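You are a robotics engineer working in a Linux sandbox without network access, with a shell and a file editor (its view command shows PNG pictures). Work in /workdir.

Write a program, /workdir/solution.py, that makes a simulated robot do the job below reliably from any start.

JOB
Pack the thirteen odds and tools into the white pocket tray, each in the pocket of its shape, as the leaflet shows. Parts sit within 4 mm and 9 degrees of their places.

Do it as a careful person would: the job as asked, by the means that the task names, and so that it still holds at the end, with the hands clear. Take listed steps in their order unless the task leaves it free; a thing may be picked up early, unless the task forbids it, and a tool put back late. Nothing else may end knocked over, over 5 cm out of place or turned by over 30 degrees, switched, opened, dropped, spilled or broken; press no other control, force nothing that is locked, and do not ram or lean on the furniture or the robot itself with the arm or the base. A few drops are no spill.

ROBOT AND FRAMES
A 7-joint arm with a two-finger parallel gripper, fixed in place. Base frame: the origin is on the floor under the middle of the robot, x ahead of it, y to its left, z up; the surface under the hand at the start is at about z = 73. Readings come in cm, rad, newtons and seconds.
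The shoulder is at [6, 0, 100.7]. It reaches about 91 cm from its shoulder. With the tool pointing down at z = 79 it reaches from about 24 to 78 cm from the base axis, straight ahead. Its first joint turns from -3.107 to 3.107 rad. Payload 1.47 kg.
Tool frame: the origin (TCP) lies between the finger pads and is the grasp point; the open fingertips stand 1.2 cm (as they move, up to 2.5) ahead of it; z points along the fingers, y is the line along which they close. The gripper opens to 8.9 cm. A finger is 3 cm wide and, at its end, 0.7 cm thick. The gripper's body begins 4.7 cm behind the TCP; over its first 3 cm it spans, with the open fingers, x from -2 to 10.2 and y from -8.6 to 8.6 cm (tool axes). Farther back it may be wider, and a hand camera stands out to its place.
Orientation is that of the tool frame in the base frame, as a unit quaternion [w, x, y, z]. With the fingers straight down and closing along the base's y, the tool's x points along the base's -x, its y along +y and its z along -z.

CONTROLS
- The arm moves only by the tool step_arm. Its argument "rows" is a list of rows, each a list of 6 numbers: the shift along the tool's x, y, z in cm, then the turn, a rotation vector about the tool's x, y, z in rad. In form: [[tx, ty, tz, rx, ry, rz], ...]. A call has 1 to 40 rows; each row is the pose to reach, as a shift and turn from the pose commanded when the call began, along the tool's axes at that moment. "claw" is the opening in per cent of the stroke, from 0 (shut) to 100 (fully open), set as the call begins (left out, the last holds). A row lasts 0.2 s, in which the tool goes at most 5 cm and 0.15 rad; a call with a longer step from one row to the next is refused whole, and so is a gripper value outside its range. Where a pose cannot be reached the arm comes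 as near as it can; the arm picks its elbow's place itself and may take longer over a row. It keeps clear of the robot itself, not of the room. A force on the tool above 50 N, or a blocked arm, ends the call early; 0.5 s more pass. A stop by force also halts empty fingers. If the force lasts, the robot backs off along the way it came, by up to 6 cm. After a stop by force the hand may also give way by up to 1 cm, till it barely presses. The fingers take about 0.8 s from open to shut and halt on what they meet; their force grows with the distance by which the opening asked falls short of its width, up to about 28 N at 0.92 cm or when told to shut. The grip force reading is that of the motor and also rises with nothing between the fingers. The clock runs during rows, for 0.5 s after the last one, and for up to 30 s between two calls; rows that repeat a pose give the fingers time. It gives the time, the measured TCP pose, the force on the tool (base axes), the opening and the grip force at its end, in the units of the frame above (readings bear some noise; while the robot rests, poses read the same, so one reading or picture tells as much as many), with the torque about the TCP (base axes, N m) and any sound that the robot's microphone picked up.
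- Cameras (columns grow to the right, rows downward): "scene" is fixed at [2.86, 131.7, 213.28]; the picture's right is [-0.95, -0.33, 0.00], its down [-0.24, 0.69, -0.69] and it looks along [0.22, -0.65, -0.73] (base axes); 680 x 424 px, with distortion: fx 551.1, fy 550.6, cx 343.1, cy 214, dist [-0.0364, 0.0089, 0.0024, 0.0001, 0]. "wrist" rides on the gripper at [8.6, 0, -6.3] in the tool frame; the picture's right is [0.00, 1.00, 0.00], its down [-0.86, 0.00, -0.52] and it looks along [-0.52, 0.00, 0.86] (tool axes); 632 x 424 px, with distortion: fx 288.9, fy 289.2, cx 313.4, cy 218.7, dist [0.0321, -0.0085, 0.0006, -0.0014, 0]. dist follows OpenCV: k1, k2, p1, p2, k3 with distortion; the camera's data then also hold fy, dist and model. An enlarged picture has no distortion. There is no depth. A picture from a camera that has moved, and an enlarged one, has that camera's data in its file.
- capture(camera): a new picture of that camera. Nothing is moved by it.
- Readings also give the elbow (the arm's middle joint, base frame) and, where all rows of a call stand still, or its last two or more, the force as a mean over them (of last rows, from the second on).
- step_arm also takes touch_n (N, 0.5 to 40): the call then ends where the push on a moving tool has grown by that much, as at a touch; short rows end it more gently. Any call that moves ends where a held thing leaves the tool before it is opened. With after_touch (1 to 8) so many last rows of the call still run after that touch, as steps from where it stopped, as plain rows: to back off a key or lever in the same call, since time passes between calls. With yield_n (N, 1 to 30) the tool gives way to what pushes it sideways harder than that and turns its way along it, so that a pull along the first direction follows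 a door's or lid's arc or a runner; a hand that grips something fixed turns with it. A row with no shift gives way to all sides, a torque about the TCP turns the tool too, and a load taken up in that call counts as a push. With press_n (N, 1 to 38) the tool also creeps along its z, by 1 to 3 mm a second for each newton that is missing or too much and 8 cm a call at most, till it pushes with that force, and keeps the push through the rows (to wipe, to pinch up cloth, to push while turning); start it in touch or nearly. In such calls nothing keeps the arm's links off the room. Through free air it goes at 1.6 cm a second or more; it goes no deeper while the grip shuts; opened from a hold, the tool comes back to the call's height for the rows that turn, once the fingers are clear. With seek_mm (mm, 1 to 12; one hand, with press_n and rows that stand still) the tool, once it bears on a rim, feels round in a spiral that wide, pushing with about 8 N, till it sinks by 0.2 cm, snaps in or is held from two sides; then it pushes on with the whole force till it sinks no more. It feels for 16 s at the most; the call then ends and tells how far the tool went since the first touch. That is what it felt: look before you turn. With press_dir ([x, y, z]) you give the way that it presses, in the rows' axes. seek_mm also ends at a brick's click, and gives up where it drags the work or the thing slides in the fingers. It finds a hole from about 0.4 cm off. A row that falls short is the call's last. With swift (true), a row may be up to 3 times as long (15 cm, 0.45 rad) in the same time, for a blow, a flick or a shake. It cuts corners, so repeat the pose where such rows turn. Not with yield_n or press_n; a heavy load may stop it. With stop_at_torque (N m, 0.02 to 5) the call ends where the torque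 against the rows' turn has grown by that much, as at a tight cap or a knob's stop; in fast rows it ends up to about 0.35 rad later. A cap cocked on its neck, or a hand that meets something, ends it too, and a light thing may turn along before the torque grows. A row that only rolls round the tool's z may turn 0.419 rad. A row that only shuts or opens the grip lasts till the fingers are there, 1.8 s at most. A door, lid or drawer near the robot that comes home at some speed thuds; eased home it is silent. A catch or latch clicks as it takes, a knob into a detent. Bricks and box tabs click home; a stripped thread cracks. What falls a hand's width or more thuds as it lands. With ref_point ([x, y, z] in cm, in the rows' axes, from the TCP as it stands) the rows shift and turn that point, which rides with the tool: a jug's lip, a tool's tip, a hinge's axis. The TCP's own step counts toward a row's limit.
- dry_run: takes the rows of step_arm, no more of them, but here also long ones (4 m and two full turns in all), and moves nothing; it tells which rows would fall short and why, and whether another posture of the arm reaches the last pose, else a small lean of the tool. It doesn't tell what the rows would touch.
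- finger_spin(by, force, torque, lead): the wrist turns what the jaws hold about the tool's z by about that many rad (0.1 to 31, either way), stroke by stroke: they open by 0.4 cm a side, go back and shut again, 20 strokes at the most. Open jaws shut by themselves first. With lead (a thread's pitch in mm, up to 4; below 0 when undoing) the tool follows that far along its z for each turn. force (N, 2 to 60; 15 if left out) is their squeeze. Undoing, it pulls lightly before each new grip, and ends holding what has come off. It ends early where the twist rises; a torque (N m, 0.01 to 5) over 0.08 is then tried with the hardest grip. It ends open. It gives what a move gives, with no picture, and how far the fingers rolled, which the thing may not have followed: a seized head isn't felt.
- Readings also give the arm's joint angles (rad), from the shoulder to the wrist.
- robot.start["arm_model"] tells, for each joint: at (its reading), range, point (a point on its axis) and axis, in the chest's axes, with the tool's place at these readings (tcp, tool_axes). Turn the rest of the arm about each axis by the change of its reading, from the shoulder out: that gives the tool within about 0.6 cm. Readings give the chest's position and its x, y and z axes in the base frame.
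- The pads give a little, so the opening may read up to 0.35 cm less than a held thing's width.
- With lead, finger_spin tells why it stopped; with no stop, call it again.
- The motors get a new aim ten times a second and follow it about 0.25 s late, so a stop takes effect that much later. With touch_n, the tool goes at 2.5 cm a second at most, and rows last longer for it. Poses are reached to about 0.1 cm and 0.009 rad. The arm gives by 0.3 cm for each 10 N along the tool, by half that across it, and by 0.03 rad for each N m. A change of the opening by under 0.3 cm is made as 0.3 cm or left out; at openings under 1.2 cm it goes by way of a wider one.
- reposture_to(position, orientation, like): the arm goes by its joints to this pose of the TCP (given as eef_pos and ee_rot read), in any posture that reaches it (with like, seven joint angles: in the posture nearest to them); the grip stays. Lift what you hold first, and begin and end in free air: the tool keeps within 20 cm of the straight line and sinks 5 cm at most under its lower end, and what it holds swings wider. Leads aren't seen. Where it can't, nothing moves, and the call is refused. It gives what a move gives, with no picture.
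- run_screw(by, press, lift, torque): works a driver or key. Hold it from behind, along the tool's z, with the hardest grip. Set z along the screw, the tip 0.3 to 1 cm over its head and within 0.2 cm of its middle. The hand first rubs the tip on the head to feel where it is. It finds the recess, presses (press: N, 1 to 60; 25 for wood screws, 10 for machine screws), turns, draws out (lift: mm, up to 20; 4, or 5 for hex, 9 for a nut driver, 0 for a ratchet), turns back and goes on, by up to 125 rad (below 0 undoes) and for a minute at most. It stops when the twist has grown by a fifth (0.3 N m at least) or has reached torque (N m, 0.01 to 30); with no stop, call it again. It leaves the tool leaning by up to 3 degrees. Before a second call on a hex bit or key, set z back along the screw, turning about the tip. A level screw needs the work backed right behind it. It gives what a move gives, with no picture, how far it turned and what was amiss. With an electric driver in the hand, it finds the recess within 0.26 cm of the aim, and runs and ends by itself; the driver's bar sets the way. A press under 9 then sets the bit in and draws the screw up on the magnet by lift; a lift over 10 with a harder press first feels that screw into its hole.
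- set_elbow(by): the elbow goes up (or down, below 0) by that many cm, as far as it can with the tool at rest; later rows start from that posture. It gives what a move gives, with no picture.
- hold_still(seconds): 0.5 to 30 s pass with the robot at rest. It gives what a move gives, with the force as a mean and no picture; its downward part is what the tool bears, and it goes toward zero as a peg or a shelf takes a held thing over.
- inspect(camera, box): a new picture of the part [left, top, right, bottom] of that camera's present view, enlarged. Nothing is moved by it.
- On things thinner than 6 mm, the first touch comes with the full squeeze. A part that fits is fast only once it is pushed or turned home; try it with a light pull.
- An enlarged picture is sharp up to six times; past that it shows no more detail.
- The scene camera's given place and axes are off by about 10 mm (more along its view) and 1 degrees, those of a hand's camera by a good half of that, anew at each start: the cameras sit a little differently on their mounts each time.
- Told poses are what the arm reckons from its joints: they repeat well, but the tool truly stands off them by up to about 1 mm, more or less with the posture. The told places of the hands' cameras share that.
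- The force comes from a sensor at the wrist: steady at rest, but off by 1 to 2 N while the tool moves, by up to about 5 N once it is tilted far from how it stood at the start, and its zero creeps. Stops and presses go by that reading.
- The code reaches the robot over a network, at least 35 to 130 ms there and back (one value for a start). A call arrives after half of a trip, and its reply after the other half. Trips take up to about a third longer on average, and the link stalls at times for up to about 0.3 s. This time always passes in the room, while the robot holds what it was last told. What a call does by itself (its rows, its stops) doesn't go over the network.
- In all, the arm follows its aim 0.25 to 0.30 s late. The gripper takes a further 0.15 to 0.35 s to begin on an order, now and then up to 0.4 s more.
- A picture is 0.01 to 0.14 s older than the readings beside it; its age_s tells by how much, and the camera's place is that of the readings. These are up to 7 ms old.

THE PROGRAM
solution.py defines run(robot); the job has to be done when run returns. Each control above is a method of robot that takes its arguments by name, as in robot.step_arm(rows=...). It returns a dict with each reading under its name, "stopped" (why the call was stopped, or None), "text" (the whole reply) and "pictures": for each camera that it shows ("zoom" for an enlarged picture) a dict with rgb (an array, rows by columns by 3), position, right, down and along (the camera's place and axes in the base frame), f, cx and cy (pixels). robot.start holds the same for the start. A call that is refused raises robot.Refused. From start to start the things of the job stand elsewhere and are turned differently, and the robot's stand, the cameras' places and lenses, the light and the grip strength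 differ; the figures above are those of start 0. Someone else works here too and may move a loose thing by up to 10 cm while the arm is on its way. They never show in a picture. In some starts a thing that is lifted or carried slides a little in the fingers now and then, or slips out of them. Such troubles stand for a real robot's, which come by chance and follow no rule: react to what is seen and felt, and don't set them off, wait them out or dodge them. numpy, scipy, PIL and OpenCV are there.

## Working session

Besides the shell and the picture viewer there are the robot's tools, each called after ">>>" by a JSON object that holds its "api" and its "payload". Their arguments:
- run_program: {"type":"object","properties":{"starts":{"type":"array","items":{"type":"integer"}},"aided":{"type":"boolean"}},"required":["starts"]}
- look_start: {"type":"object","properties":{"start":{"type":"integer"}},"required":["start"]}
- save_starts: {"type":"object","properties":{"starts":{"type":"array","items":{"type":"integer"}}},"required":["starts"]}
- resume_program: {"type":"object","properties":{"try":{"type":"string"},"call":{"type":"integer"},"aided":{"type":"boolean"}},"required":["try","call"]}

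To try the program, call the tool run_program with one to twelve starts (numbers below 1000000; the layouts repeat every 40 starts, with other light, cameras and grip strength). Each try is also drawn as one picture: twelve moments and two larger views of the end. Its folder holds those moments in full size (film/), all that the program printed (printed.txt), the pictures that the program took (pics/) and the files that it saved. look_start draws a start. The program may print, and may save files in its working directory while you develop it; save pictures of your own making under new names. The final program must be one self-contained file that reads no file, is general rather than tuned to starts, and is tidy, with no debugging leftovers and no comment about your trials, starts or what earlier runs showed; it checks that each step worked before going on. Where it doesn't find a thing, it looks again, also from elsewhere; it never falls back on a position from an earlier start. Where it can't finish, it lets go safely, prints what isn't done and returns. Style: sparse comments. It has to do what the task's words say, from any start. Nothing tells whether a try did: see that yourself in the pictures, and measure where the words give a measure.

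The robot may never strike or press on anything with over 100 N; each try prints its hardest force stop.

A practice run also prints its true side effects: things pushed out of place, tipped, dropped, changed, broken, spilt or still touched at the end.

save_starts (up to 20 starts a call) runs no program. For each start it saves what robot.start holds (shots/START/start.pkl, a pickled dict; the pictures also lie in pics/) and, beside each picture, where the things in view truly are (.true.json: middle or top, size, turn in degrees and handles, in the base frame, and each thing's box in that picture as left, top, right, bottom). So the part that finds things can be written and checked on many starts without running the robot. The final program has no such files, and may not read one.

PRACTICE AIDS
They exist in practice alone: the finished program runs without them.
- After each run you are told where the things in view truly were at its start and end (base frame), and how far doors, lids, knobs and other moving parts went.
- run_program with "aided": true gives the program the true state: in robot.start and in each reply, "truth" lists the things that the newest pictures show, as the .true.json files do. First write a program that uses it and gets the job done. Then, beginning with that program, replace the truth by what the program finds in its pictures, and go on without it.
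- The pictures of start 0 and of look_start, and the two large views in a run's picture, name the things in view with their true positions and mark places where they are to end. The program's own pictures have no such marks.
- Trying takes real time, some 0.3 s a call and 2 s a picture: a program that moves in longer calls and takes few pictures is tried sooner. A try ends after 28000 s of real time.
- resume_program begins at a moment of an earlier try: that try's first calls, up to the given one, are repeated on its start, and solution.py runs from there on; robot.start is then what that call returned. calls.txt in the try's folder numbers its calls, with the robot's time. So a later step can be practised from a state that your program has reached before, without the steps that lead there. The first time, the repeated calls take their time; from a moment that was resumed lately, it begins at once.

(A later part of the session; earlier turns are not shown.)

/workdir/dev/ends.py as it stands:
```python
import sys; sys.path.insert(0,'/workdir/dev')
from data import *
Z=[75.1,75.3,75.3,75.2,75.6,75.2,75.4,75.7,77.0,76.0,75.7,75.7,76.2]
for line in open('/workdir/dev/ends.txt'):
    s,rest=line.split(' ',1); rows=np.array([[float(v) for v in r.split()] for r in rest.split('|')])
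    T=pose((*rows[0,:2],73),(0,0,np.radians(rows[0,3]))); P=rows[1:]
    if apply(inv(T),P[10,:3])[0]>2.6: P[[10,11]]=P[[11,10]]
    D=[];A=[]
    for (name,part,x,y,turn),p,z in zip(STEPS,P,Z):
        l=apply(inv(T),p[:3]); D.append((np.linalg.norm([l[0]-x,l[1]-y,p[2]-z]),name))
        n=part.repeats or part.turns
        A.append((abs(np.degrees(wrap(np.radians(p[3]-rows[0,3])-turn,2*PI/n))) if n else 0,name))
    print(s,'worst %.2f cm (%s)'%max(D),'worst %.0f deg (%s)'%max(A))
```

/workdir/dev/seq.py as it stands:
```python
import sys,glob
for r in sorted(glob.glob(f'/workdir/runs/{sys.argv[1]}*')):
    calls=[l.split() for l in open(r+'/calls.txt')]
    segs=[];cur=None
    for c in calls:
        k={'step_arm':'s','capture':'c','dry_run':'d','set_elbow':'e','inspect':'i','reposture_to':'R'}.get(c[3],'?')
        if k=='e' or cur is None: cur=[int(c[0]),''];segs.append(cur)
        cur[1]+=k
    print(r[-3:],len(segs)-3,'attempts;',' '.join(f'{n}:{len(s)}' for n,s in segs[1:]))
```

>>> {"api": "run_program", "payload": {"starts": [314,315,316,317,318,319,320,321]}}

```text
start 314: the program ran to its end; ended at 567 s after 424 calls; force stops 0; side effects: none; picture: runs/046_start314/film.png
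truly, at the start (base frame, cm): white pocket tray middle [46.9, -7.8, 74.1], turned -99.0 degrees; green screwdriver middle [53.9, 19.7, 74.2], turned 165.0 degrees; short red brush middle [35.6, -44.5, 73.9], turned -5.0 degrees; blue marker middle [64.6, 0.5, 74.0], turned 96.0 degrees; porcelain fuse holder middle [38.2, -35.5, 74.2], turned -98.0 degrees; orange timer middle [51.6, -37.9, 74.5], turned 154.0 degrees; round black buzzer middle [72.1, -31.9, 74.0], turned 163.0 degrees; white phone charger middle [27.2, -1.0, 74.4], turned -89.0 degrees; yellow transformer middle [63.0, -36.7, 74.8], turned -57.0 degrees; dark red scent bottle middle [34.0, 24.0, 76.4], turned 47.0 degrees; teal block battery middle [30.3, -6.9, 75.4], turned 101.0 degrees; tall blue capacitor middle [40.3, 26.0, 75.1], turned -155.0 degrees; tall blue capacitor middle [27.1, -18.2, 75.1], turned -6.0 degrees; round silver motor middle [42.4, 15.0, 75.6], turned 79.0 degrees; peg tin middle [52.5, -64.0, 75.0], turned -90.0 degrees
truly, at the end (base frame, cm): white pocket tray middle [46.9, -7.8, 74.1], turned -99.0 degrees; green screwdriver middle [39.8, -0.6, 75.1], turned -99.0 degrees; short red brush middle [41.9, -14.3, 75.3], turned -99.0 degrees; blue marker middle [44.1, 0.1, 75.3], turned -98.0 degrees; porcelain fuse holder middle [37.3, -15.8, 75.2], turned -99.0 degrees; orange timer middle [49.8, 2.7, 75.6], turned 141.0 degrees; round black buzzer middle [48.6, -4.5, 75.2], turned 170.0 degrees; white phone charger middle [47.4, -11.9, 75.4], turned -99.0 degrees; yellow transformer middle [46.3, -19.0, 75.7], turned -99.0 degrees; dark red scent bottle middle [55.9, 1.9, 77.0], turned 81.0 degrees; teal block battery middle [55.0, -3.9, 76.0], turned -9.0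 degrees; tall blue capacitor middle [54.2, -9.0, 75.7], turned 82.0 degrees; tall blue capacitor middle [53.4, -13.9, 75.7], turned 83.0 degrees; round silver motor middle [52.5, -20.0, 76.2], turned 85.0 degrees; leaflet middle [79.4, -6.0, 86.3], turned -86.0 degrees; stub aerial middle [36.5, 37.0, 76.5], turned -90.0 degrees

start 315: the program ran to its end; ended at 536 s after 406 calls; force stops 0; side effects: none; picture: runs/046_start315/film.png
truly, at the start (base frame, cm): white pocket tray middle [55.9, 7.3, 74.1], turned -83.0 degrees; green screwdriver middle [43.5, 45.1, 74.2], turned -111.0 degrees; short red brush middle [49.6, -20.4, 73.9], turned 105.0 degrees; blue marker middle [52.8, 42.4, 74.0], turned 114.0 degrees; porcelain fuse holder middle [37.6, 4.4, 74.2], turned 71.0 degrees; orange timer middle [40.1, -20.5, 74.5], turned 43.0 degrees; round black buzzer middle [60.6, -16.2, 74.0], turned -175.0 degrees; white phone charger middle [38.0, 13.8, 74.4], turned 122.0 degrees; yellow transformer middle [42.2, -28.1, 74.8], turned -19.0 degrees; dark red scent bottle middle [56.6, 32.1, 76.4], turned 86.0 degrees; teal block battery middle [40.4, 32.6, 75.4], turned -23.0 degrees; tall blue capacitor middle [72.2, 11.0, 75.1], turned -106.0 degrees; tall blue capacitor middle [65.9, -21.7, 75.1], turned 156.0 degrees; round silver motor middle [61.0, 42.8, 75.6], turned -159.0 degrees; peg tin middle [62.5, -44.0, 75.0], turned -90.0 degrees; yellow peg middle [49.5, -54.0, 73.7], turned 10.0 degrees
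truly, at the end (base frame, cm): white pocket tray middle [55.9, 7.3, 74.1], turned -82.0 degrees; green screwdriver middle [47.1, 12.0, 75.2], turned -83.0 degrees; short red brush middle [52.8, -0.3, 75.3], turned -82.0 degrees; blue marker middle [51.0, 14.2, 75.3], turned -82.0 degrees; porcelain fuse holder middle [49.1, -3.2, 75.2], turned 98.0 degrees; orange timer middle [55.7, 18.2, 75.6], turned 68.0 degrees; round black buzzer middle [56.7, 10.9, 75.2], turned -167.0 degrees; white phone charger middle [57.6, 3.6, 75.4], turned -83.0 degrees; yellow transformer middle [58.6, -3.7, 75.7], turned 98.0 degrees; dark red scent bottle middle [61.8, 19.2, 77.0], turned 98.0 degrees; teal block battery middle [62.6, 13.5, 76.0], turned 7.0 degrees; tall blue capacitor middle [63.2, 8.4, 75.7], turned -81.0 degrees; tall blue capacitor middle [63.9, 3.2, 75.7], turned 98.0 degrees; round silver motor middle [64.7, -2.8, 76.2], turned -166.0 degrees; leaflet middle [88.6, -0.2, 86.3], turned -95.0 degrees

start 316: the program ran to its end; ended at 487 s after 381 calls; force stops 0; side effects: none; picture: runs/046_start316/film.png
truly, at the start (base frame, cm): white pocket tray middle [54.1, 24.4, 74.1], turned -45.0 degrees; green screwdriver middle [21.9, 42.1, 74.2], turned -157.0 degrees; short red brush middle [86.7, 11.1, 73.9], turned -102.0 degrees; blue marker middle [42.1, 60.3, 74.0], turned 28.0 degrees; porcelain fuse holder middle [55.9, -4.0, 74.2], turned 158.0 degrees; orange timer middle [70.1, -5.1, 74.5], turned 159.0 degrees; round black buzzer middle [80.2, 23.8, 74.0], turned 166.0 degrees; white phone charger middle [45.4, 10.6, 74.4], turned 109.0 degrees; yellow transformer middle [75.5, 7.6, 74.8], turned 100.0 degrees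; dark red scent bottle middle [30.5, 24.2, 76.4], turned 109.0 degrees; teal block battery middle [34.1, 35.0, 75.4], turned -164.0 degrees; tall blue capacitor middle [72.6, 31.7, 75.1], turned -71.0 degrees; tall blue capacitor middle [63.2, 5.8, 75.1], turned -49.0 degrees; round silver motor middle [45.0, 51.2, 75.6], turned -45.0 degrees
truly, at the end (base frame, cm): white pocket tray middle [54.1, 24.4, 74.1], turned -45.0 degrees; green screwdriver middle [44.0, 23.0, 75.1], turned -44.0 degrees; short red brush middle [56.3, 16.5, 75.3], turned -45.0 degrees; blue marker middle [46.0, 26.9, 75.3], turned -45.0 degrees; porcelain fuse holder middle [55.0, 11.9, 75.2], turned 135.0 degrees; orange timer middle [47.4, 32.9, 75.6], turned 165.0 degrees; round black buzzer middle [52.5, 27.7, 75.2], turned 166.0 degrees; white phone charger middle [57.8, 22.4, 75.4], turned -44.0 degrees; yellow transformer middle [62.9, 17.4, 75.7], turned 135.0 degrees; dark red scent bottle middle [51.6, 37.5, 77.0], turned 135.0 degrees; teal block battery middle [55.7, 33.2, 76.0], turned 45.0 degrees; tall blue capacitor middle [59.4, 29.6, 75.7], turned -44.0 degrees; tall blue capacitor middle [63.0, 26.1, 75.7], turned -46.0 degrees; round silver motor middle [67.2, 21.8, 76.2], turned -45.0 degrees; leaflet middle [76.4, 51.6, 86.3], turned -44.0 degrees

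start 317: the program ran to its end; ended at 921 s after 648 calls; force stops 0; side effects: none; picture: runs/046_start317/film.png
truly, at the start (base frame, cm): white pocket tray middle [40.9, 41.1, 74.1], turned -48.0 degrees; green screwdriver middle [25.0, 73.3, 74.2], turned 59.0 degrees; short red brush middle [67.5, 28.5, 73.9], turned -128.0 degrees; blue marker middle [29.6, 65.2, 74.0], turned 71.0 degrees; porcelain fuse holder middle [53.9, 5.4, 74.2], turned -31.0 degrees; orange timer middle [42.7, 11.8, 74.5], turned -145.0 degrees; round black buzzer middle [57.4, 23.5, 74.0], turned -51.0 degrees; white phone charger middle [-0.4, 53.8, 74.4], turned -180.0 degrees; yellow transformer middle [63.3, 6.2, 74.8], turned -168.0 degrees; dark red scent bottle middle [12.0, 41.4, 76.4], turned -157.0 degrees; teal block battery middle [41.5, 70.3, 75.4], turned 100.0 degrees; tall blue capacitor middle [19.1, 41.4, 75.1], turned -40.0 degrees; tall blue capacitor middle [73.6, 21.4, 75.1], turned -143.0 degrees; round silver motor middle [30.5, 24.7, 75.6], turned 76.0 degrees
truly, at the end (base frame, cm): white pocket tray middle [40.9, 41.1, 74.1], turned -48.0 degrees; green screwdriver middle [30.9, 40.1, 75.1], turned -47.0 degrees; short red brush middle [42.7, 33.3, 75.3], turned -48.0 degrees; blue marker middle [33.0, 43.9, 75.3], turned -48.0 degrees; porcelain fuse holder middle [41.2, 28.6, 75.2], turned -48.0 degrees; orange timer middle [34.6, 49.9, 75.6], turned -138.0 degrees; round black buzzer middle [39.6, 44.6, 75.2], turned -54.0 degrees; white phone charger middle [44.5, 38.9, 75.4], turned -48.0 degrees; yellow transformer middle [49.4, 33.6, 75.7], turned 132.0 degrees; dark red scent bottle middle [39.1, 54.2, 77.0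], turned 132.0 degrees; teal block battery middle [43.0, 49.9, 76.0], turned 43.0 degrees; tall blue capacitor middle [46.5, 46.0, 75.7], turned -48.0 degrees; tall blue capacitor middle [50.0, 42.3, 75.7], turned -44.0 degrees; round silver motor middle [54.0, 37.8, 76.2], turned 69.0 degrees; leaflet middle [67.8, 58.5, 86.3], turned -43.0 degrees

start 318: the program ran to its end; ended at 520 s after 396 calls; force stops 0; side effects: none; picture: runs/046_start318/film.png
truly, at the start (base frame, cm): white pocket tray middle [48.5, -7.4, 74.1], turned -89.0 degrees; green screwdriver middle [63.6, 31.2, 74.2], turned 7.0 degrees; short red brush middle [40.6, -29.9, 73.9], turned 163.0 degrees; blue marker middle [63.2, 22.0, 74.0], turned -21.0 degrees; porcelain fuse holder middle [26.5, -37.6, 74.2], turned 27.0 degrees; orange timer middle [59.5, -29.1, 74.5], turned 60.0 degrees; round black buzzer middle [42.9, -40.9, 74.0], turned 37.0 degrees; white phone charger middle [29.0, 27.6, 74.4], turned 38.0 degrees; yellow transformer middle [25.0, -24.1, 74.8], turned -111.0 degrees; dark red scent bottle middle [34.7, 18.5, 76.4], turned -34.0 degrees; teal block battery middle [41.0, 13.5, 75.4], turned -35.0 degrees; tall blue capacitor middle [45.9, 13.4, 75.1], turned 150.0 degrees; tall blue capacitor middle [33.4, -7.8, 75.1], turned 124.0 degrees; round silver motor middle [29.4, -0.8, 75.6], turned -17.0 degrees; leaflet middle [77.7, -7.6, 86.3], turned -96.0 degrees
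truly, at the end (base frame, cm): white pocket tray middle [48.5, -7.4, 74.1], turned -89.0 degrees; green screwdriver middle [40.2, -1.5, 75.1], turned -89.0 degrees; short red brush middle [44.8, -14.5, 75.3], turned -89.0 degrees; blue marker middle [44.5, 0.1, 75.3], turned -89.0 degrees; porcelain fuse holder middle [40.6, -17.1, 75.2], turned 91.0 degrees; orange timer middle [49.5, 3.4, 75.6], turned 61.0 degrees; round black buzzer middle [49.6, -4.0, 75.2], turned 9.0 degrees; white phone charger middle [49.8, -11.4, 75.4], turned -89.0 degrees; yellow transformer middle [50.0, -18.6, 75.7], turned -89.0 degrees; dark red scent bottle middle [55.7, 3.8, 77.0], turned -89.0 degrees; teal block battery middle [55.9, -1.9, 76.0], turned 2.0 degrees; tall blue capacitor middle [56.0, -7.3, 75.7], turned 91.0 degrees; tall blue capacitor middle [56.1, -12.5, 75.7], turned 90.0 degrees; round silver motor middle [56.2, -18.5, 76.2], turned -16.0 degrees; leaflet middle [77.7, -7.6, 86.3], turned -96.0 degrees

start 319: the program ran to its end; ended at 509 s after 391 calls; force stops 0; side effects: none; picture: runs/046_start319/film.png
truly, at the start (base frame, cm): white pocket tray middle [54.1, 38.5, 74.1], turned -45.0 degrees; green screwdriver middle [32.2, 64.5, 74.2], turned 44.0 degrees; short red brush middle [53.7, 13.9, 73.9], turned 126.0 degrees; blue marker middle [20.7, 49.9, 74.0], turned -63.0 degrees; porcelain fuse holder middle [69.6, 12.2, 74.2], turned 156.0 degrees; orange timer middle [64.8, 2.5, 74.5], turned -151.0 degrees; round black buzzer middle [66.3, 20.9, 74.0], turned 166.0 degrees; white phone charger middle [39.8, 57.6, 74.4], turned 61.0 degrees; yellow transformer middle [81.4, 28.4, 74.8], turned -85.0 degrees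; dark red scent bottle middle [65.6, 52.5, 76.4], turned 174.0 degrees; teal block battery middle [61.7, 57.4, 75.4], turned 11.0 degrees; tall blue capacitor middle [35.9, 30.5, 75.1], turned -101.0 degrees; tall blue capacitor middle [45.6, 25.6, 75.1], turned -18.0 degrees; round silver motor middle [35.0, 48.9, 75.6], turned -25.0 degrees
truly, at the end (base frame, cm): white pocket tray middle [54.1, 38.5, 74.1], turned -45.0 degrees; green screwdriver middle [44.0, 37.1, 75.1], turned -45.0 degrees; short red brush middle [56.1, 30.9, 75.3], turned -45.0 degrees; blue marker middle [46.0, 41.0, 75.3], turned -45.0 degrees; porcelain fuse holder middle [55.1, 26.1, 75.2], turned 135.0 degrees; orange timer middle [47.3, 47.0, 75.6], turned -165.0 degrees; round black buzzer middle [52.6, 41.9, 75.2], turned 166.0 degrees; white phone charger middle [57.8, 36.7, 75.4], turned -45.0 degrees; yellow transformer middle [62.9, 31.5, 75.7], turned -45.0 degrees; dark red scent bottle middle [51.5, 51.5, 77.0], turned 135.0 degrees; teal block battery middle [55.7, 47.5, 76.0], turned 46.0 degrees; tall blue capacitor middle [59.3, 43.9, 75.7], turned -44.0 degrees; tall blue capacitor middle [63.1, 40.2, 75.7], turned -44.0 degrees; round silver motor middle [67.3, 35.9, 76.2], turned -19.0 degrees; leaflet middle [72.1, 69.3, 86.3], turned -50.0 degrees

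start 320: the program ran to its end; ended at 516 s after 395 calls; force stops 0; side effects: none; picture: runs/046_start320/film.png
truly, at the start (base frame, cm): white pocket tray middle [45.4, 17.7, 74.1], turned -90.0 degrees; green screwdriver middle [34.0, 39.0, 74.2], turned 176.0 degrees; short red brush middle [49.8, -7.8, 73.9], turned -21.0 degrees; blue marker middle [60.4, 42.8, 74.0], turned 89.0 degrees; porcelain fuse holder middle [35.5, -13.6, 74.2], turned 106.0 degrees; orange timer middle [31.1, -2.7, 74.5], turned -97.0 degrees; round black buzzer middle [64.4, -17.4, 74.0], turned -176.0 degrees; white phone charger middle [52.6, 42.8, 74.4], turned -15.0 degrees; yellow transformer middle [29.6, 6.3, 74.8], turned -19.0 degrees; dark red scent bottle middle [28.1, 34.1, 76.4], turned 7.0 degrees; teal block battery middle [38.8, 55.5, 75.4], turned -29.0 degrees; tall blue capacitor middle [61.7, 30.8, 75.1], turned 82.0 degrees; tall blue capacitor middle [61.9, 0.4, 75.1], turned 2.0 degrees; round silver motor middle [28.3, 48.6, 75.6], turned 2.0 degrees
truly, at the end (base frame, cm): white pocket tray middle [45.4, 17.7, 74.1], turned -90.0 degrees; green screwdriver middle [37.2, 23.9, 75.1], turned -90.0 degrees; short red brush middle [41.3, 10.7, 75.3], turned -91.0 degrees; blue marker middle [41.4, 25.2, 75.3], turned -91.0 degrees; porcelain fuse holder middle [37.1, 8.3, 75.2], turned 90.0 degrees; orange timer middle [46.6, 28.5, 75.6], turned -91.0 degrees; round black buzzer middle [46.7, 21.2, 75.2], turned -176.0 degrees; white phone charger middle [46.6, 13.8, 75.4], turned -91.0 degrees; yellow transformer middle [46.5, 6.6, 75.7], turned -91.0 degrees; dark red scent bottle middle [52.9, 28.7, 77.0], turned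 90.0 degrees; teal block battery middle [52.8, 23.0, 76.0], turned -1.0 degrees; tall blue capacitor middle [52.8, 12.4, 75.7], turned 90.0 degrees; tall blue capacitor middle [52.9, 17.7, 75.7], turned -90.0 degrees; round silver motor middle [52.8, 6.5, 76.2], turned 2.0 degrees; leaflet middle [78.1, 23.8, 86.3], turned -98.0 degrees

start 321: the program ran to its end; ended at 508 s after 379 calls; force stops 0; side effects: none; picture: runs/046_start321/film.png
truly, at the start (base frame, cm): white pocket tray middle [58.4, -20.0, 74.1], turned -178.0 degrees; green screwdriver middle [61.3, 17.4, 74.2], turned 15.0 degrees; short red brush middle [48.8, -54.5, 73.9], turned 86.0 degrees; blue marker middle [67.9, 3.3, 74.0], turned -47.0 degrees; porcelain fuse holder middle [43.8, -44.0, 74.2], turned -172.0 degrees; orange timer middle [63.5, -37.9, 74.5], turned 146.0 degrees; round black buzzer middle [76.5, -44.6, 74.0], turned -165.0 degrees; white phone charger middle [47.8, 14.6, 74.4], turned 78.0 degrees; yellow transformer middle [49.1, -38.3, 74.8], turned 94.0 degrees; dark red scent bottle middle [50.1, 24.5, 76.4], turned 161.0 degrees; teal block battery middle [51.5, 7.3, 75.4], turned 127.0 degrees; tall blue capacitor middle [46.5, 0.2, 75.1], turned -146.0 degrees; tall blue capacitor middle [51.2, -44.3, 75.1], turned 35.0 degrees; round silver motor middle [53.1, 1.4, 75.6], turned 47.0 degrees
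truly, at the end (base frame, cm): white pocket tray middle [58.4, -20.0, 74.1], turned -178.0 degrees; green screwdriver middle [64.0, -11.6, 75.1], turned -178.0 degrees; short red brush middle [51.5, -16.3, 75.3], turned -178.0 degrees; blue marker middle [65.7, -15.6, 75.3], turned -178.0 degrees; porcelain fuse holder middle [48.7, -12.2, 75.2], turned -178.0 degrees; orange timer middle [69.4, -20.8, 75.6], turned 152.0 degrees; round black buzzer middle [62.0, -21.1, 75.2], turned -179.0 degrees; white phone charger middle [54.6, -21.4, 75.4], turned -178.0 degrees; yellow transformer middle [47.3, -21.6, 75.7], turned 2.0 degrees; dark red scent bottle middle [69.8, -26.9, 77.0], turned -178.0 degrees; teal block battery middle [63.9, -27.1, 76.0], turned -88.0 degrees; tall blue capacitor middle [58.6, -27.4, 75.7], turned -177.0 degrees; tall blue capacitor middle [53.4, -27.6, 75.7], turned 1.0 degrees; round silver motor middle [47.5, -27.8, 76.2], turned 50.0 degrees; leaflet middle [90.0, -12.9, 86.3], turned -100.0 degrees
```

```bash
cd /workdir && cat >> dev/ends.txt <<'EOF'
314 46.9 -7.8 74.1 -99|39.8 -0.6 75.1 -99|41.9 -14.3 75.3 -99|44.1 0.1 75.3 -98|37.3 -15.8 75.2 -99|49.8 2.7 75.6 141|48.6 -4.5 75.2 170|47.4 -11.9 75.4 -99|46.3 -19.0 75.7 -99|55.9 1.9 77.0 81|55.0 -3.9 76.0 -9|54.2 -9.0 75.7 82|53.4 -13.9 75.7 83|52.5 -20.0 76.2 85
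315 55.9 7.3 74.1 -82|47.1 12.0 75.2 -83|52.8 -0.3 75.3 -82|51.0 14.2 75.3 -82|49.1 -3.2 75.2 98|55.7 18.2 75.6 68|56.7 10.9 75.2 -167|57.6 3.6 75.4 -83|58.6 -3.7 75.7 98|61.8 19.2 77.0 98|62.6 13.5 76.0 7|63.2 8.4 75.7 -81|63.9 3.2 75.7 98|64.7 -2.8 76.2 -166
316 54.1 24.4 74.1 -45|44.0 23.0 75.1 -44|56.3 16.5 75.3 -45|46.0 26.9 75.3 -45|55.0 11.9 75.2 135|47.4 32.9 75.6 165|52.5 27.7 75.2 166|57.8 22.4 75.4 -44|62.9 17.4 75.7 135|51.6 37.5 77.0 135|55.7 33.2 76.0 45|59.4 29.6 75.7 -44|63.0 26.1 75.7 -46|67.2 21.8 76.2 -45
317 40.9 41.1 74.1 -48|30.9 40.1 75.1 -47|42.7 33.3 75.3 -48|33.0 43.9 75.3 -48|41.2 28.6 75.2 -48|34.6 49.9 75.6 -138|39.6 44.6 75.2 -54|44.5 38.9 75.4 -48|49.4 33.6 75.7 132|39.1 54.2 77.0 132|43.0 49.9 76.0 43|46.5 46.0 75.7 -48|50.0 42.3 75.7 -44|54.0 37.8 76.2 69
318 48.5 -7.4 74.1 -89|40.2 -1.5 75.1 -89|44.8 -14.5 75.3 -89|44.5 0.1 75.3 -89|40.6 -17.1 75.2 91|49.5 3.4 75.6 61|49.6 -4.0 75.2 9|49.8 -11.4 75.4 -89|50.0 -18.6 75.7 -89|55.7 3.8 77.0 -89|55.9 -1.9 76.0 2|56.0 -7.3 75.7 91|56.1 -12.5 75.7 90|56.2 -18.5 76.2 -16
319 54.1 38.5 74.1 -45|44.0 37.1 75.1 -45|56.1 30.9 75.3 -45|46.0 41.0 75.3 -45|55.1 26.1 75.2 135|47.3 47.0 75.6 -165|52.6 41.9 75.2 166|57.8 36.7 75.4 -45|62.9 31.5 75.7 -45|51.5 51.5 77.0 135|55.7 47.5 76.0 46|59.3 43.9 75.7 -44|63.1 40.2 75.7 -44|67.3 35.9 76.2 -19
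320 45.4 17.7 74.1 -90|37.2 23.9 75.1 -90|41.3 10.7 75.3 -91|41.4 25.2 75.3 -91|37.1 8.3 75.2 90|46.6 28.5 75.6 -91|46.7 21.2 75.2 -176|46.6 13.8 75.4 -91|46.5 6.6 75.7 -91|52.9 28.7 77.0 90|52.8 23.0 76.0 -1|52.8 12.4 75.7 90|52.9 17.7 75.7 -90|52.8 6.5 76.2 2
321 58.4 -20.0 74.1 -178|64.0 -11.6 75.1 -178|51.5 -16.3 75.3 -178|65.7 -15.6 75.3 -178|48.7 -12.2 75.2 -178|69.4 -20.8 75.6 152|62.0 -21.1 75.2 -179|54.6 -21.4 75.4 -178|47.3 -21.6 75.7 2|69.8 -26.9 77.0 -178|63.9 -27.1 76.0 -88|58.6 -27.4 75.7 -177|53.4 -27.6 75.7 1|47.5 -27.8 76.2 50
EOF
python dev/ends.py; python dev/seq.py 046; for f in runs/046*/printed.txt; do echo "$f: $(cat $f | head -5)"; done; cat runs/046_start317/calls.txt | head -3; cat src/f_job.py | head -400
```

```text
306 worst 0.15 cm (brush) worst 2 deg (second capacitor)
307 worst 0.18 cm (fuse holder) worst 1 deg (first capacitor)
308 worst 0.26 cm (screwdriver) worst 1 deg (first capacitor)
309 worst 0.18 cm (screwdriver) worst 2 deg (first capacitor)
310 worst 0.27 cm (second capacitor) worst 2 deg (second capacitor)
311 worst 0.21 cm (battery) worst 2 deg (first capacitor)
312 worst 0.19 cm (first capacitor) worst 2 deg (first capacitor)
313 worst 0.23 cm (screwdriver) worst 2 deg (first capacitor)
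314 worst 0.22 cm (brush) worst 2 deg (second capacitor)
315 worst 0.19 cm (screwdriver) worst 1 deg (first capacitor)
316 worst 0.20 cm (screwdriver) worst 1 deg (second capacitor)
317 worst 0.18 cm (buzzer) worst 4 deg (second capacitor)
318 worst 0.19 cm (battery) worst 1 deg (second capacitor)
319 worst 0.22 cm (brush) worst 1 deg (second capacitor)
320 worst 0.24 cm (screwdriver) worst 1 deg (transformer)
321 worst 0.24 cm (brush) worst 1 deg (first capacitor)
314 14 attempts; 3:24 27:26 53:24 77:26 103:24 127:31 158:24 182:30 212:26 238:26 264:30 294:30 324:38 362:32 394:24 418:7
315 13 attempts; 3:24 27:26 53:26 79:26 105:30 135:31 166:24 190:29 219:26 245:36 281:30 311:29 340:34 374:26 400:7
316 13 attempts; 3:24 27:27 54:26 80:26 106:26 132:31 163:24 187:28 215:24 239:26 265:28 293:29 322:29 351:24 375:7
317 18 attempts; 3:24 27:26 53:26 79:24 103:26 129:31 160:24 184:31 215:26 241:26 267:99 366:105 471:25 496:5 501:25 526:28 554:30 584:32 616:26 642:7
318 14 attempts; 3:24 27:7 34:29 63:24 87:24 111:26 137:31 168:26 194:31 225:26 251:26 277:28 305:29 334:30 364:26 390:7
319 13 attempts; 3:24 27:26 53:26 79:26 105:24 129:31 160:24 184:28 212:26 238:29 267:33 300:31 331:30 361:24 385:7
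320 13 attempts; 3:24 27:27 54:24 78:24 102:26 128:32 160:30 190:28 218:24 242:28 270:30 300:33 333:30 363:26 389:7
321 13 attempts; 3:24 27:27 54:24 78:24 102:24 126:29 155:29 184:28 212:24 236:26 262:28 290:29 319:30 349:24 373:7
runs/046_start314/printed.txt: 
runs/046_start315/printed.txt: 
runs/046_start316/printed.txt: 
runs/046_start317/printed.txt: 
runs/046_start318/printed.txt: 
runs/046_start319/printed.txt: 
runs/046_start320/printed.txt: 
runs/046_start321/printed.txt: 
1 1.6 s step_arm
2 6.4 s step_arm
3 7.3 s set_elbow


# ---------------------------------------------------------------- the job

TABLE_GUESS = 73.0
SEEN = 0.36
PATIENCE = 2400
SURVEY = ((0, 41, 0), (0.35, 38, -0.4), (0.9, 42, -0.3), (0.5, 55, 0.15),
          (0, 57, 0.24), (-0.5, 55, 0.15), (-0.9, 42, -0.3), (-0.35, 38, -0.4))
SLIDES = ((0, 0), (0.5, 0), (1.1, 0), (0.4, 0.25), (0.4, -0.25), (0.4, 0.6), (0.4, -0.6))
NUDGES = ((0, 0), (0, 0), (0.14, 0), (-0.14, 0), (0, 0.12), (0, -0.12))


def trace(*a):
    pass


class Job:
    def __init__(self, robot):
        self.robot, self.arm, self.scene = robot, Arm(robot), Scene()
        self.held = self.grip = None
        self.sway = self.hunts = 0

    # ------------------------------------------------ getting about

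    def load_points(self, opening):
        points = hand_points(round(opening, 1))
        if self.held is None:
            return points
        return np.vstack([points, apply(self.grip, self.held.part.surface[0][::2])])

    def above(self, tool, opening, level):
        """The tool raised till all that it bears is above this level."""
        return shifted(tool, UP * max(0, level - apply(tool, self.load_points(opening))[:, 2].min()))

    def route(self, goal, opening):
        """Polar corners from here to the goal: up, across at a height that clears everything, and down."""
        scene, points = self.scene, self.load_points(max(opening, self.arm.opening))
        ends = self.arm.polar(), to_polar(goal)
        lowest = [apply(from_polar(end), points)[:, 2].min() - scene.table for end in ends]
        keep_low = self.held and all(item.T is not None for item in scene.items)
        best = None
        for height in (4.2, 6, 8.5, 11, 15)[0 if keep_low else 2:]:
            a, b = (end + np.eye(6)[2] * max(0, height - low) for end, low in zip(ends, lowest))
            for radius in (99, 56, 44):
                corners = [a] + [np.r_[end[0], radius, end[2:]] for end in (a, b) if end[1] > radius] + [b]
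                poses = [T for p, q in zip(corners, corners[1:]) for T in between(p, q, 1.5, 0.12)]
                gap = min(min(scene.clearance(apply(T, points), self.held), 4 * strain(T)[0]) for T in poses)
                if any(scene.cluttered(apply(T, points)) for T in poses):
                    gap = min(gap, 0)
                if best is None or gap > best[0] + 0.2:
                    best = gap, [a] + corners + [b, ends[1]]
                if gap > 1.3:
                    return best[1]
        return best[1]

    def travel(self, goal, opening=None):
        arm = self.arm
        if np.linalg.norm(goal[:2, 3] - arm.aim[:2, 3]) < 1.2 and angle_between(goal, arm.aim) < 0.1:
            guard = {"touch_n": 6} if self.held and goal[2, 3] < arm.aim[2, 3] else {}
            return arm.line(goal, opening=opening, **guard)
        for again in (False, True):
            if again and not self.unwind():
                break
            poses = arm.path(self.route(goal, opening or arm.opening))
            if arm.can_follow(poses):
                return arm.follow(poses, opening)
        return False

    def unwind(self):
        """Takes the arm up into free air and there into its plain posture."""
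        arm = self.arm
        polar = arm.polar()
        high = np.array([polar[0], 40, self.scene.table + 35, 0, 0, 0])
        arm.rise(4)
        arm.follow(arm.path(self.route(from_polar(high + np.eye(6)[5] * np.clip(polar[5], -2, 2)), arm.opening)))
        return arm.tool[2, 3] > self.scene.table + 20 and arm.reposture(high)

    def straighten(self):
        if self.arm.joints[5] < 0 or abs(self.arm.joints[4]) > 1.3:
            self.unwind()
        self.arm.raise_elbow()

    def station(self, bearing, radius, lean, height=32):
        return from_polar([bearing, radius, self.scene.table + height, 0, -CAMERA_PITCH - lean, 0])

    def station_over(self, T, height, aside=0, back=0):
        bearing, radius = to_polar(T)[:2]
        near = np.clip(radius, 34 + back, 60)
        return self.station(bearing + aside / near, near - back, max(-0.55, (radius - near) / 45 - 0.28), height)

    def look(self, box=None):
        view = self.arm.look(box)
        self.mark_known(view)
        return view

    def mark_known(self, view):
        view.known[:] = 0
        if self.scene.leaflet is not None:
            view.cover(view.known, apply(self.scene.leaflet, LEAFLET.points))
        view.cover(view.known, apply(self.scene.tray, TRAY_BULK.points))
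        view.odds_cache.clear()

    def zoom(self, view, points):
        uv = view.project(points)
        half = np.clip(np.abs(uv - uv.mean(0)).max(0) + 15, view.size / 11, view.size / 2)
        middle = np.clip(uv.mean(0), half, view.size - half)
        return self.look([*(middle - half), *(middle + half)])

    def look_twice(self, view):
        """This view and one from beside it, so that heights can be told."""
        arm, scene = self.arm, self.scene
        level = self.above(arm.aim, arm.opening, scene.table + 8.5)
        goals = [shifted(level, 8 * side * unit(arm.aim[:3, 1] * (1, 1, 0))) for side in (1, -1)]
        goal = min(goals, key=lambda T: scene.room_cost(T, arm.opening) + posture_cost(T)
                   + 0.01 * np.linalg.norm((T - scene.tray)[:2, 3]))
        poses = straight(arm.aim, level, 2) + straight(level, goal, 2)
        if scene.room_cost(goal, arm.opening) < np.inf and arm.can_follow(poses) and arm.follow(poses):
            return [view, self.look()]
        return [view]

    # ------------------------------------------------ the first look round

    def survey(self):
        arm, scene = self.arm, self.scene
        start = [View(picture) for picture in self.robot.start["pictures"].values()]
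        scene.tray = upright(best_tray(find_tray(view, TABLE_GUESS) for view in start).T, TABLE_GUESS)
        high = arm.polar()
        high[1:3] = min(high[1], 45), max(high[2], scene.table + 31)
        arm.follow(arm.path([high]), STROKE, settle=0)
        views = self.look_round(to_polar(scene.tray)[0])
        fit = best_tray(find_tray(view, scene.table) for view in views[::4])
        if fit.support < 0.5:
            views += self.look_round(-to_polar(scene.tray)[0])
            fit = best_tray(find_tray(view, scene.table) for view in views)
        if fit.support < 0.5:
            return False
        scene.tray = upright(fit.T, scene.table)
        close = self.calibrate(views)
        if not close:
            return False
        for view in views + close:
            view.pose = view.told @ arm.fix
            self.mark_known(view)
        scene.leaflet = find_leaflet(views, scene.tray)
        for view in views + close:
            self.mark_known(view)
        parts = dict.fromkeys(item.part for item in scene.items)
        self.assign([lead for part in parts for view in views for lead in self.scan(view, part)], scene.items)
        for view in close:
            self.refresh([view])
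        rating, _, T = max((lead for view in views for lead in self.scan(view, AERIAL)),
                           key=lambda lead: lead[0], default=(0, None, None))
        scene.aerial = T if rating > SEEN - 0.04 else None
        trace('aerial', round(rating, 2), T is not None and T[:3, 3].round(1))
        for item in scene.items:
            if item.T is None:
                self.hunt(item, fallen=False)
        scene.map_table(views)
        return True

    def look_round(self, bearing):
        views = []
        for turn, radius, lean in SURVEY:
            self.arm.follow(self.arm.path([to_polar(self.station(bearing + turn, radius, lean))]))
            if not views:
                self.arm.raise_elbow()
            views.append(self.arm.look())
        return views

    def calibrate(self, views):
        """Learns how the camera really sits on the hand from four views of the tray; returns them if it did."""
        arm, scene = self.arm, self.scene
        for tolerance in (0.25, 0.25, 0.35, 0.5):
            bearing, radius = to_polar(scene.tray)[:2]
            close = []
            for twist, height, lean in ((-2.2, 14, 0), (-1.1, 18, 0.3), (1.1, 18, 0.3), (2.2, 14, 0)):
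                T = from_polar([bearing, radius - 2, scene.table + height, 0, 0, twist]) @ pose(turn=(0, lean, 0))
                arm.follow(arm.path([to_polar(T)]))
                close.append(arm.look())
            fits = [(view, tray_near(view, scene.tray)) for view in views + close]
            sightings = [(view, fit.T) for view, fit in fits if fit.support > 0.6 and fit.seen > 180]
            if sum(view in close for view, _ in sightings) >= 3:
                arm.fix, scene.tray, left = calibrate(sightings, scene.tray)
                arm.mount = frame(*np.mean([inv(view.reading) @ view.told for view in close], 0)[:3].T)
                trace('calibrated', arm.fix[:3, 3].round(2), scene.tray[:3, 3].round(2), left.round(2))
                if np.sort(left)[-2] < tolerance:
                    return close
            arm.follow(arm.path([to_polar(self.station(bearing, radius - 6, 0))]))
            views = [arm.look()]
            scene.tray = upright(find_tray(views[0], scene.table).T, scene.table)

    def scan(self, view, part, fallen=False):
        """Looks for the part all over the picture; gives leads as (rating, part, pose)."""
        scene, tumbles = self.scene, UPRIGHT + part.tumbles() * fallen
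        centre = view.on_level([view.centre], scene.table)[0]
        things = scene.things() + [(TRAY_BULK, scene.tray)]
        fits = search(view, part, scene.table, centre, 42, things, tumbles)
        if fallen:
            fits += search_propped(view, part, scene.table, centre, 42, things)
            fits += [fit for fit in search_tray(view, part, scene.tray, scene.things())
                     if scene.over_tray(apply(fit.T, part.middle), 3)]
        return [(fit.rating * min(1, fit.visible + 0.2), part, fit.T) for fit in fits]

    def assign(self, leads, items, least=SEEN):
        """Gives the best leads to those of the items that are lost."""
        scene = self.scene
        for rating, part, T in sorted(leads, key=lambda lead: -lead[0]):
            middle = apply(T, part.middle)
            item = next((item for item in items if item.part is part and item.T is None), None)
            if (item and np.linalg.norm(middle - scene.tray[:3, 3]) < 62 and vacant(middle, scene.things())
                    and rating > least + 0.25 * item.times_misled(T)):
                item.put(T, rating > 0.6)
                trace('found', item.name, round(rating, 2), middle.round(1), T[2, :3].round(1))

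    # ------------------------------------------------ keeping track

    def sight_tray(self, views):
        """Brings the tray's pose up to date. None if too little of it shows, False if it isn't where it was."""
        scene = self.scene
        fit = fit_pose(views, TRAY, scene.tray, (0.5, 0.5, 0.08, 0.004, 0.004, 0.05), 0.35, scene.things())
        if fit.seen < 60:
            return None
        if fit.support < 0.5:
            trace('tray lost', round(fit.support, 2), fit.seen)
            return False
        scene.move_tray(upright(fit.T, scene.table))
        return fit

    def regain_tray(self):
        scene = self.scene
        for aside, back in ((0, 0), (12, 6), (-12, 6)):
            self.travel(self.station_over(scene.tray, 24, aside, back))
            view = self.arm.look()
            if self.held:
                view.cover(view.blind, apply(view.tool @ self.grip, self.held.part.points))
            fit = find_tray(view, scene.table, scene.load())
            trace('tray again', round(fit.support, 2), fit.seen, (fit.T - scene.tray)[:3, 3].round(1))
            if fit.support > 0.5:
                scene.move_tray(upright(fit.T, scene.table))
                return True
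        return False

    def sight(self, views, item, thorough):
        """The best fit of the item where it should be, or else near there; None if it can't be seen from here."""
        scene, part, view = self.scene, item.part, views[0]
        things = scene.things(item) + [(TRAY_BULK, scene.tray)]
        mask = masked(view, things, apply(item.T, part.middle))
        if judge(view, part, Fit(item.T), mask).visible < 0.5:
            return None
        plain = [view.without(TRAY.rims(scene.tray)) for view in views] if scene.near_tray(item) else views
        fit = (fit_in_depth(plain, part, item.T, things) if len(views) > 1
               else fit_pose(plain, part, item.T, LYING, 0.4, things))
        fit.rating = max(judge(view, part, fit, mask).rating, 0.8 * fit.support * item.sure)
        if fit.rating > SEEN + 0.1:
            return fit
        fits = search(view, part, scene.table, item.T[:3, 3], 15, things, UPRIGHT + part.tumbles() * thorough)
        if len(views) > 1:
            leads = search_propped(view, part, scene.table, item.T[:3, 3], 15, things)
            leads += search_tray(view, part, scene.tray, scene.things(item)) if scene.near_tray(item) else []
            leads.sort(key=lambda lead: -lead.rating)
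            fits += [judge(view, part, fit_in_depth(plain, part, lead.T, things), mask) for lead in leads[:2]]
        return max([fit] + fits, key=lambda fit: fit.rating)

    def refresh(self, views, first=None):
        """Checks the tray and the loose parts near the hand; the first counts as lost if it isn't there."""
        scene = self.scene
        if self.sight_tray(views) is False:
            self.regain_tray()
            return False
        for item in sorted(scene.items, key=lambda item: item is not first):
            if item.T is None or item.packed or item is self.held:
                continue
            if item is not first and np.linalg.norm((item.T - views[0].tool)[:2, 3]) > 24:
                continue
            fit = self.sight(views if item is first else views[:1], item, item is first)
            trace('sight', item.name, fit and (round(fit.rating, 2), round(fit.support, 2), round(fit.visible, 2), (fit.T - item.T)[:3, 3].round(2))) if item is first or fit and (fit.rating < SEEN + 0.1 or np.linalg.norm((fit.T - item.T)[:3, 3]) > 1) else 0
            if fit and fit.rating > SEEN - 0.1 * (item.sure and np.linalg.norm((fit.T - item.T)[:3, 3]) < 0.5):
                item.update(fit.T, item.sure or item is first)
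            elif item is first:
                item.lose()
        return True

    def look_closely(self, item, view):
        """Reads from an enlarged picture which way up and round the part is, if that is open. True if it did."""
        def marks_show(T):
            return part.marks and T[2, 2] > 0.9 and top_shown(view, part, T, things) > 0

        part, things = item.part, self.scene.things(item) + [(TRAY_BULK, self.scene.tray)]
        ends = not item.ends_read and any(top_shown(view, part, T, things) > 0.4 for T in part.twins(item.T))
        if not (ends or not item.marks_read and marks_show(item.T)):
            return False
        close = self.zoom(view, apply(item.T, part.points))
        item.T = fit_pose([close], part, item.T, LYING, 0.15, things).T
        if ends:
            item.T, item.blank_faces = read_ends(close, part, item.T, item.blank_faces, things)
            item.ends_read = True
        if marks_show(item.T):
            item.T, item.marks_read = read_marks(close, part, item.T), True
            trace('marks', item.name, round(np.degrees(heading(item.T[:3, 0])), 1), item.T[:2, 3].round(1))
        return True

    def hunt(self, item, fallen=True):
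        """Looks for a lost part, first near where it was, then everywhere; in the end a faint lead will do."""
        scene, leads = self.scene, []
        if fallen:
            item.doubt()
        self.hunts += 1
        bearing = to_polar(scene.tray)[0] + 0.12 * (self.hunts % 3 - 1)
        stations = [self.station_over(T, 25, aside, back) for T in (item.last, scene.tray) if fallen and T is not None
                    for aside, back in ((0, 0), (7, 8), (-7, 8))]
        for station in stations + [self.station(bearing + turn, radius, lean, 29) for turn, radius, lean in SURVEY]:
            self.travel(station, STROKE)
            view = self.look()
            if self.sight_tray([view]) is False:
                self.regain_tray()
            leads += [(rating - item.remoteness(T), part, T) for rating, part, T in self.scan(view, item.part, fallen)]
            self.assign(leads, [item], SEEN + 0.1)
            if item.T is not None:
                return True
        self.assign(leads, [item], 0.2)
        if item.T is None:
            item.false_leads.clear()
        return item.T is not None

    # ------------------------------------------------ taking a part

    def first_in_reach(self, item, moves, beyond):
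        """The first of the moves that the arm can make; beyond collects the poses that it can't reach."""
        def in_reach(*stages):
            return self.arm.can_follow(self.arm.path(to_polar(shifted(T, z * UP)) for T, z in stages))

        limit = len(beyond) + 16
        for move in moves:
            pick, place = move.pick(item.T), self.scene.target(move) @ move.hand
            if any(alike(T, other) for T in (pick, place) for other in beyond):
                continue
            if in_reach((pick, 7), (pick, 0), (pick, 5), (place, 5), (place, 0)):
                trace('move', item.name, move.home, round(move.cost, 1), move.skew, to_polar(pick).round(2), to_polar(place).round(2))
                return move
            beyond.append(place if in_reach((pick, 7), (pick, 0), (pick, 5)) else pick)
            trace('beyond', 'place' if beyond[-1] is place else 'pick', to_polar(beyond[-1]).round(2))
            if len(beyond) == limit:
                return None

    def choose(self, item):
        arm, scene = self.arm, self.scene
        for again in (False, True):
            beyond = []
            move = (self.first_in_reach(item, scene.moves_home(item, arm.aim), beyond)
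                    or self.first_in_reach(item, scene.moves_aside(item, arm.aim), beyond))
            if move or again or not beyond or not self.unwind():
                trace('no move', item.name, item.T[:3, 3].round(1), item.T[2, :3].round(2)) if not move else 0
                return move

    def close_in(self, item):
        """Brings the open fingers just over the part, as often as it takes; returns the move that then holds."""
        scene, part = self.scene, item.part
        move, low, stuck = None, False, False
        for _ in range(10):
            move, planned = move or self.choose(item), item.T
            top = apply(planned, part.points)[:, 2].max()
            if move:
                level = top + 0.8 if low else max(top + 2, scene.table + 8.5)
                arrived = self.travel(self.above(move.pick(planned), move.opening, level), move.opening)
            elif stuck:
                tipped = part is BRUSH and item.T[2, 2] < 0.7 and self.drag(item, tipping=True)
                if not (tipped or self.drag(item, tipping=False) or item.times_misled(item.T)):
                    item.lose()
                return None
            else:
                arrived, low, stuck = self.travel(self.station_over(planned, 14), STROKE), False, True
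            if not arrived:
                move, low = None, False
                continue
            views = [self.look()]
            if not low and scene.propped(item):
                views = self.look_twice(views[0])
            if not self.refresh(views, item):
                move, low = None, False
            elif item.T is None or len(views) > 1 and self.accept(item, views[-1]):
                return None
            elif np.linalg.norm((item.T - planned)[:3, 3]) > 4:
                move, low, stuck = None, False, False
            elif (self.look_closely(item, views[-1]) or move is None
                  or np.linalg.norm((item.T - planned)[:3, 3]) > 1 or angle_between(item.T, planned) > 0.15
                  or not low and self.note_roll(item, views[0])):
                move, low = None, False
            elif item.roll and not scene.propped(item) and self.drag(item, tipping=True):
                return None
            elif scene.pick_cost(item, item.T, move)[0] == np.inf:
                move, low = None, True
            elif low:
                return move
            else:
                low = True
        return None

    def note_roll(self, item, view):
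        """Reads whether the screwdriver has rolled, unless that can't be put right; True if this is news."""
```

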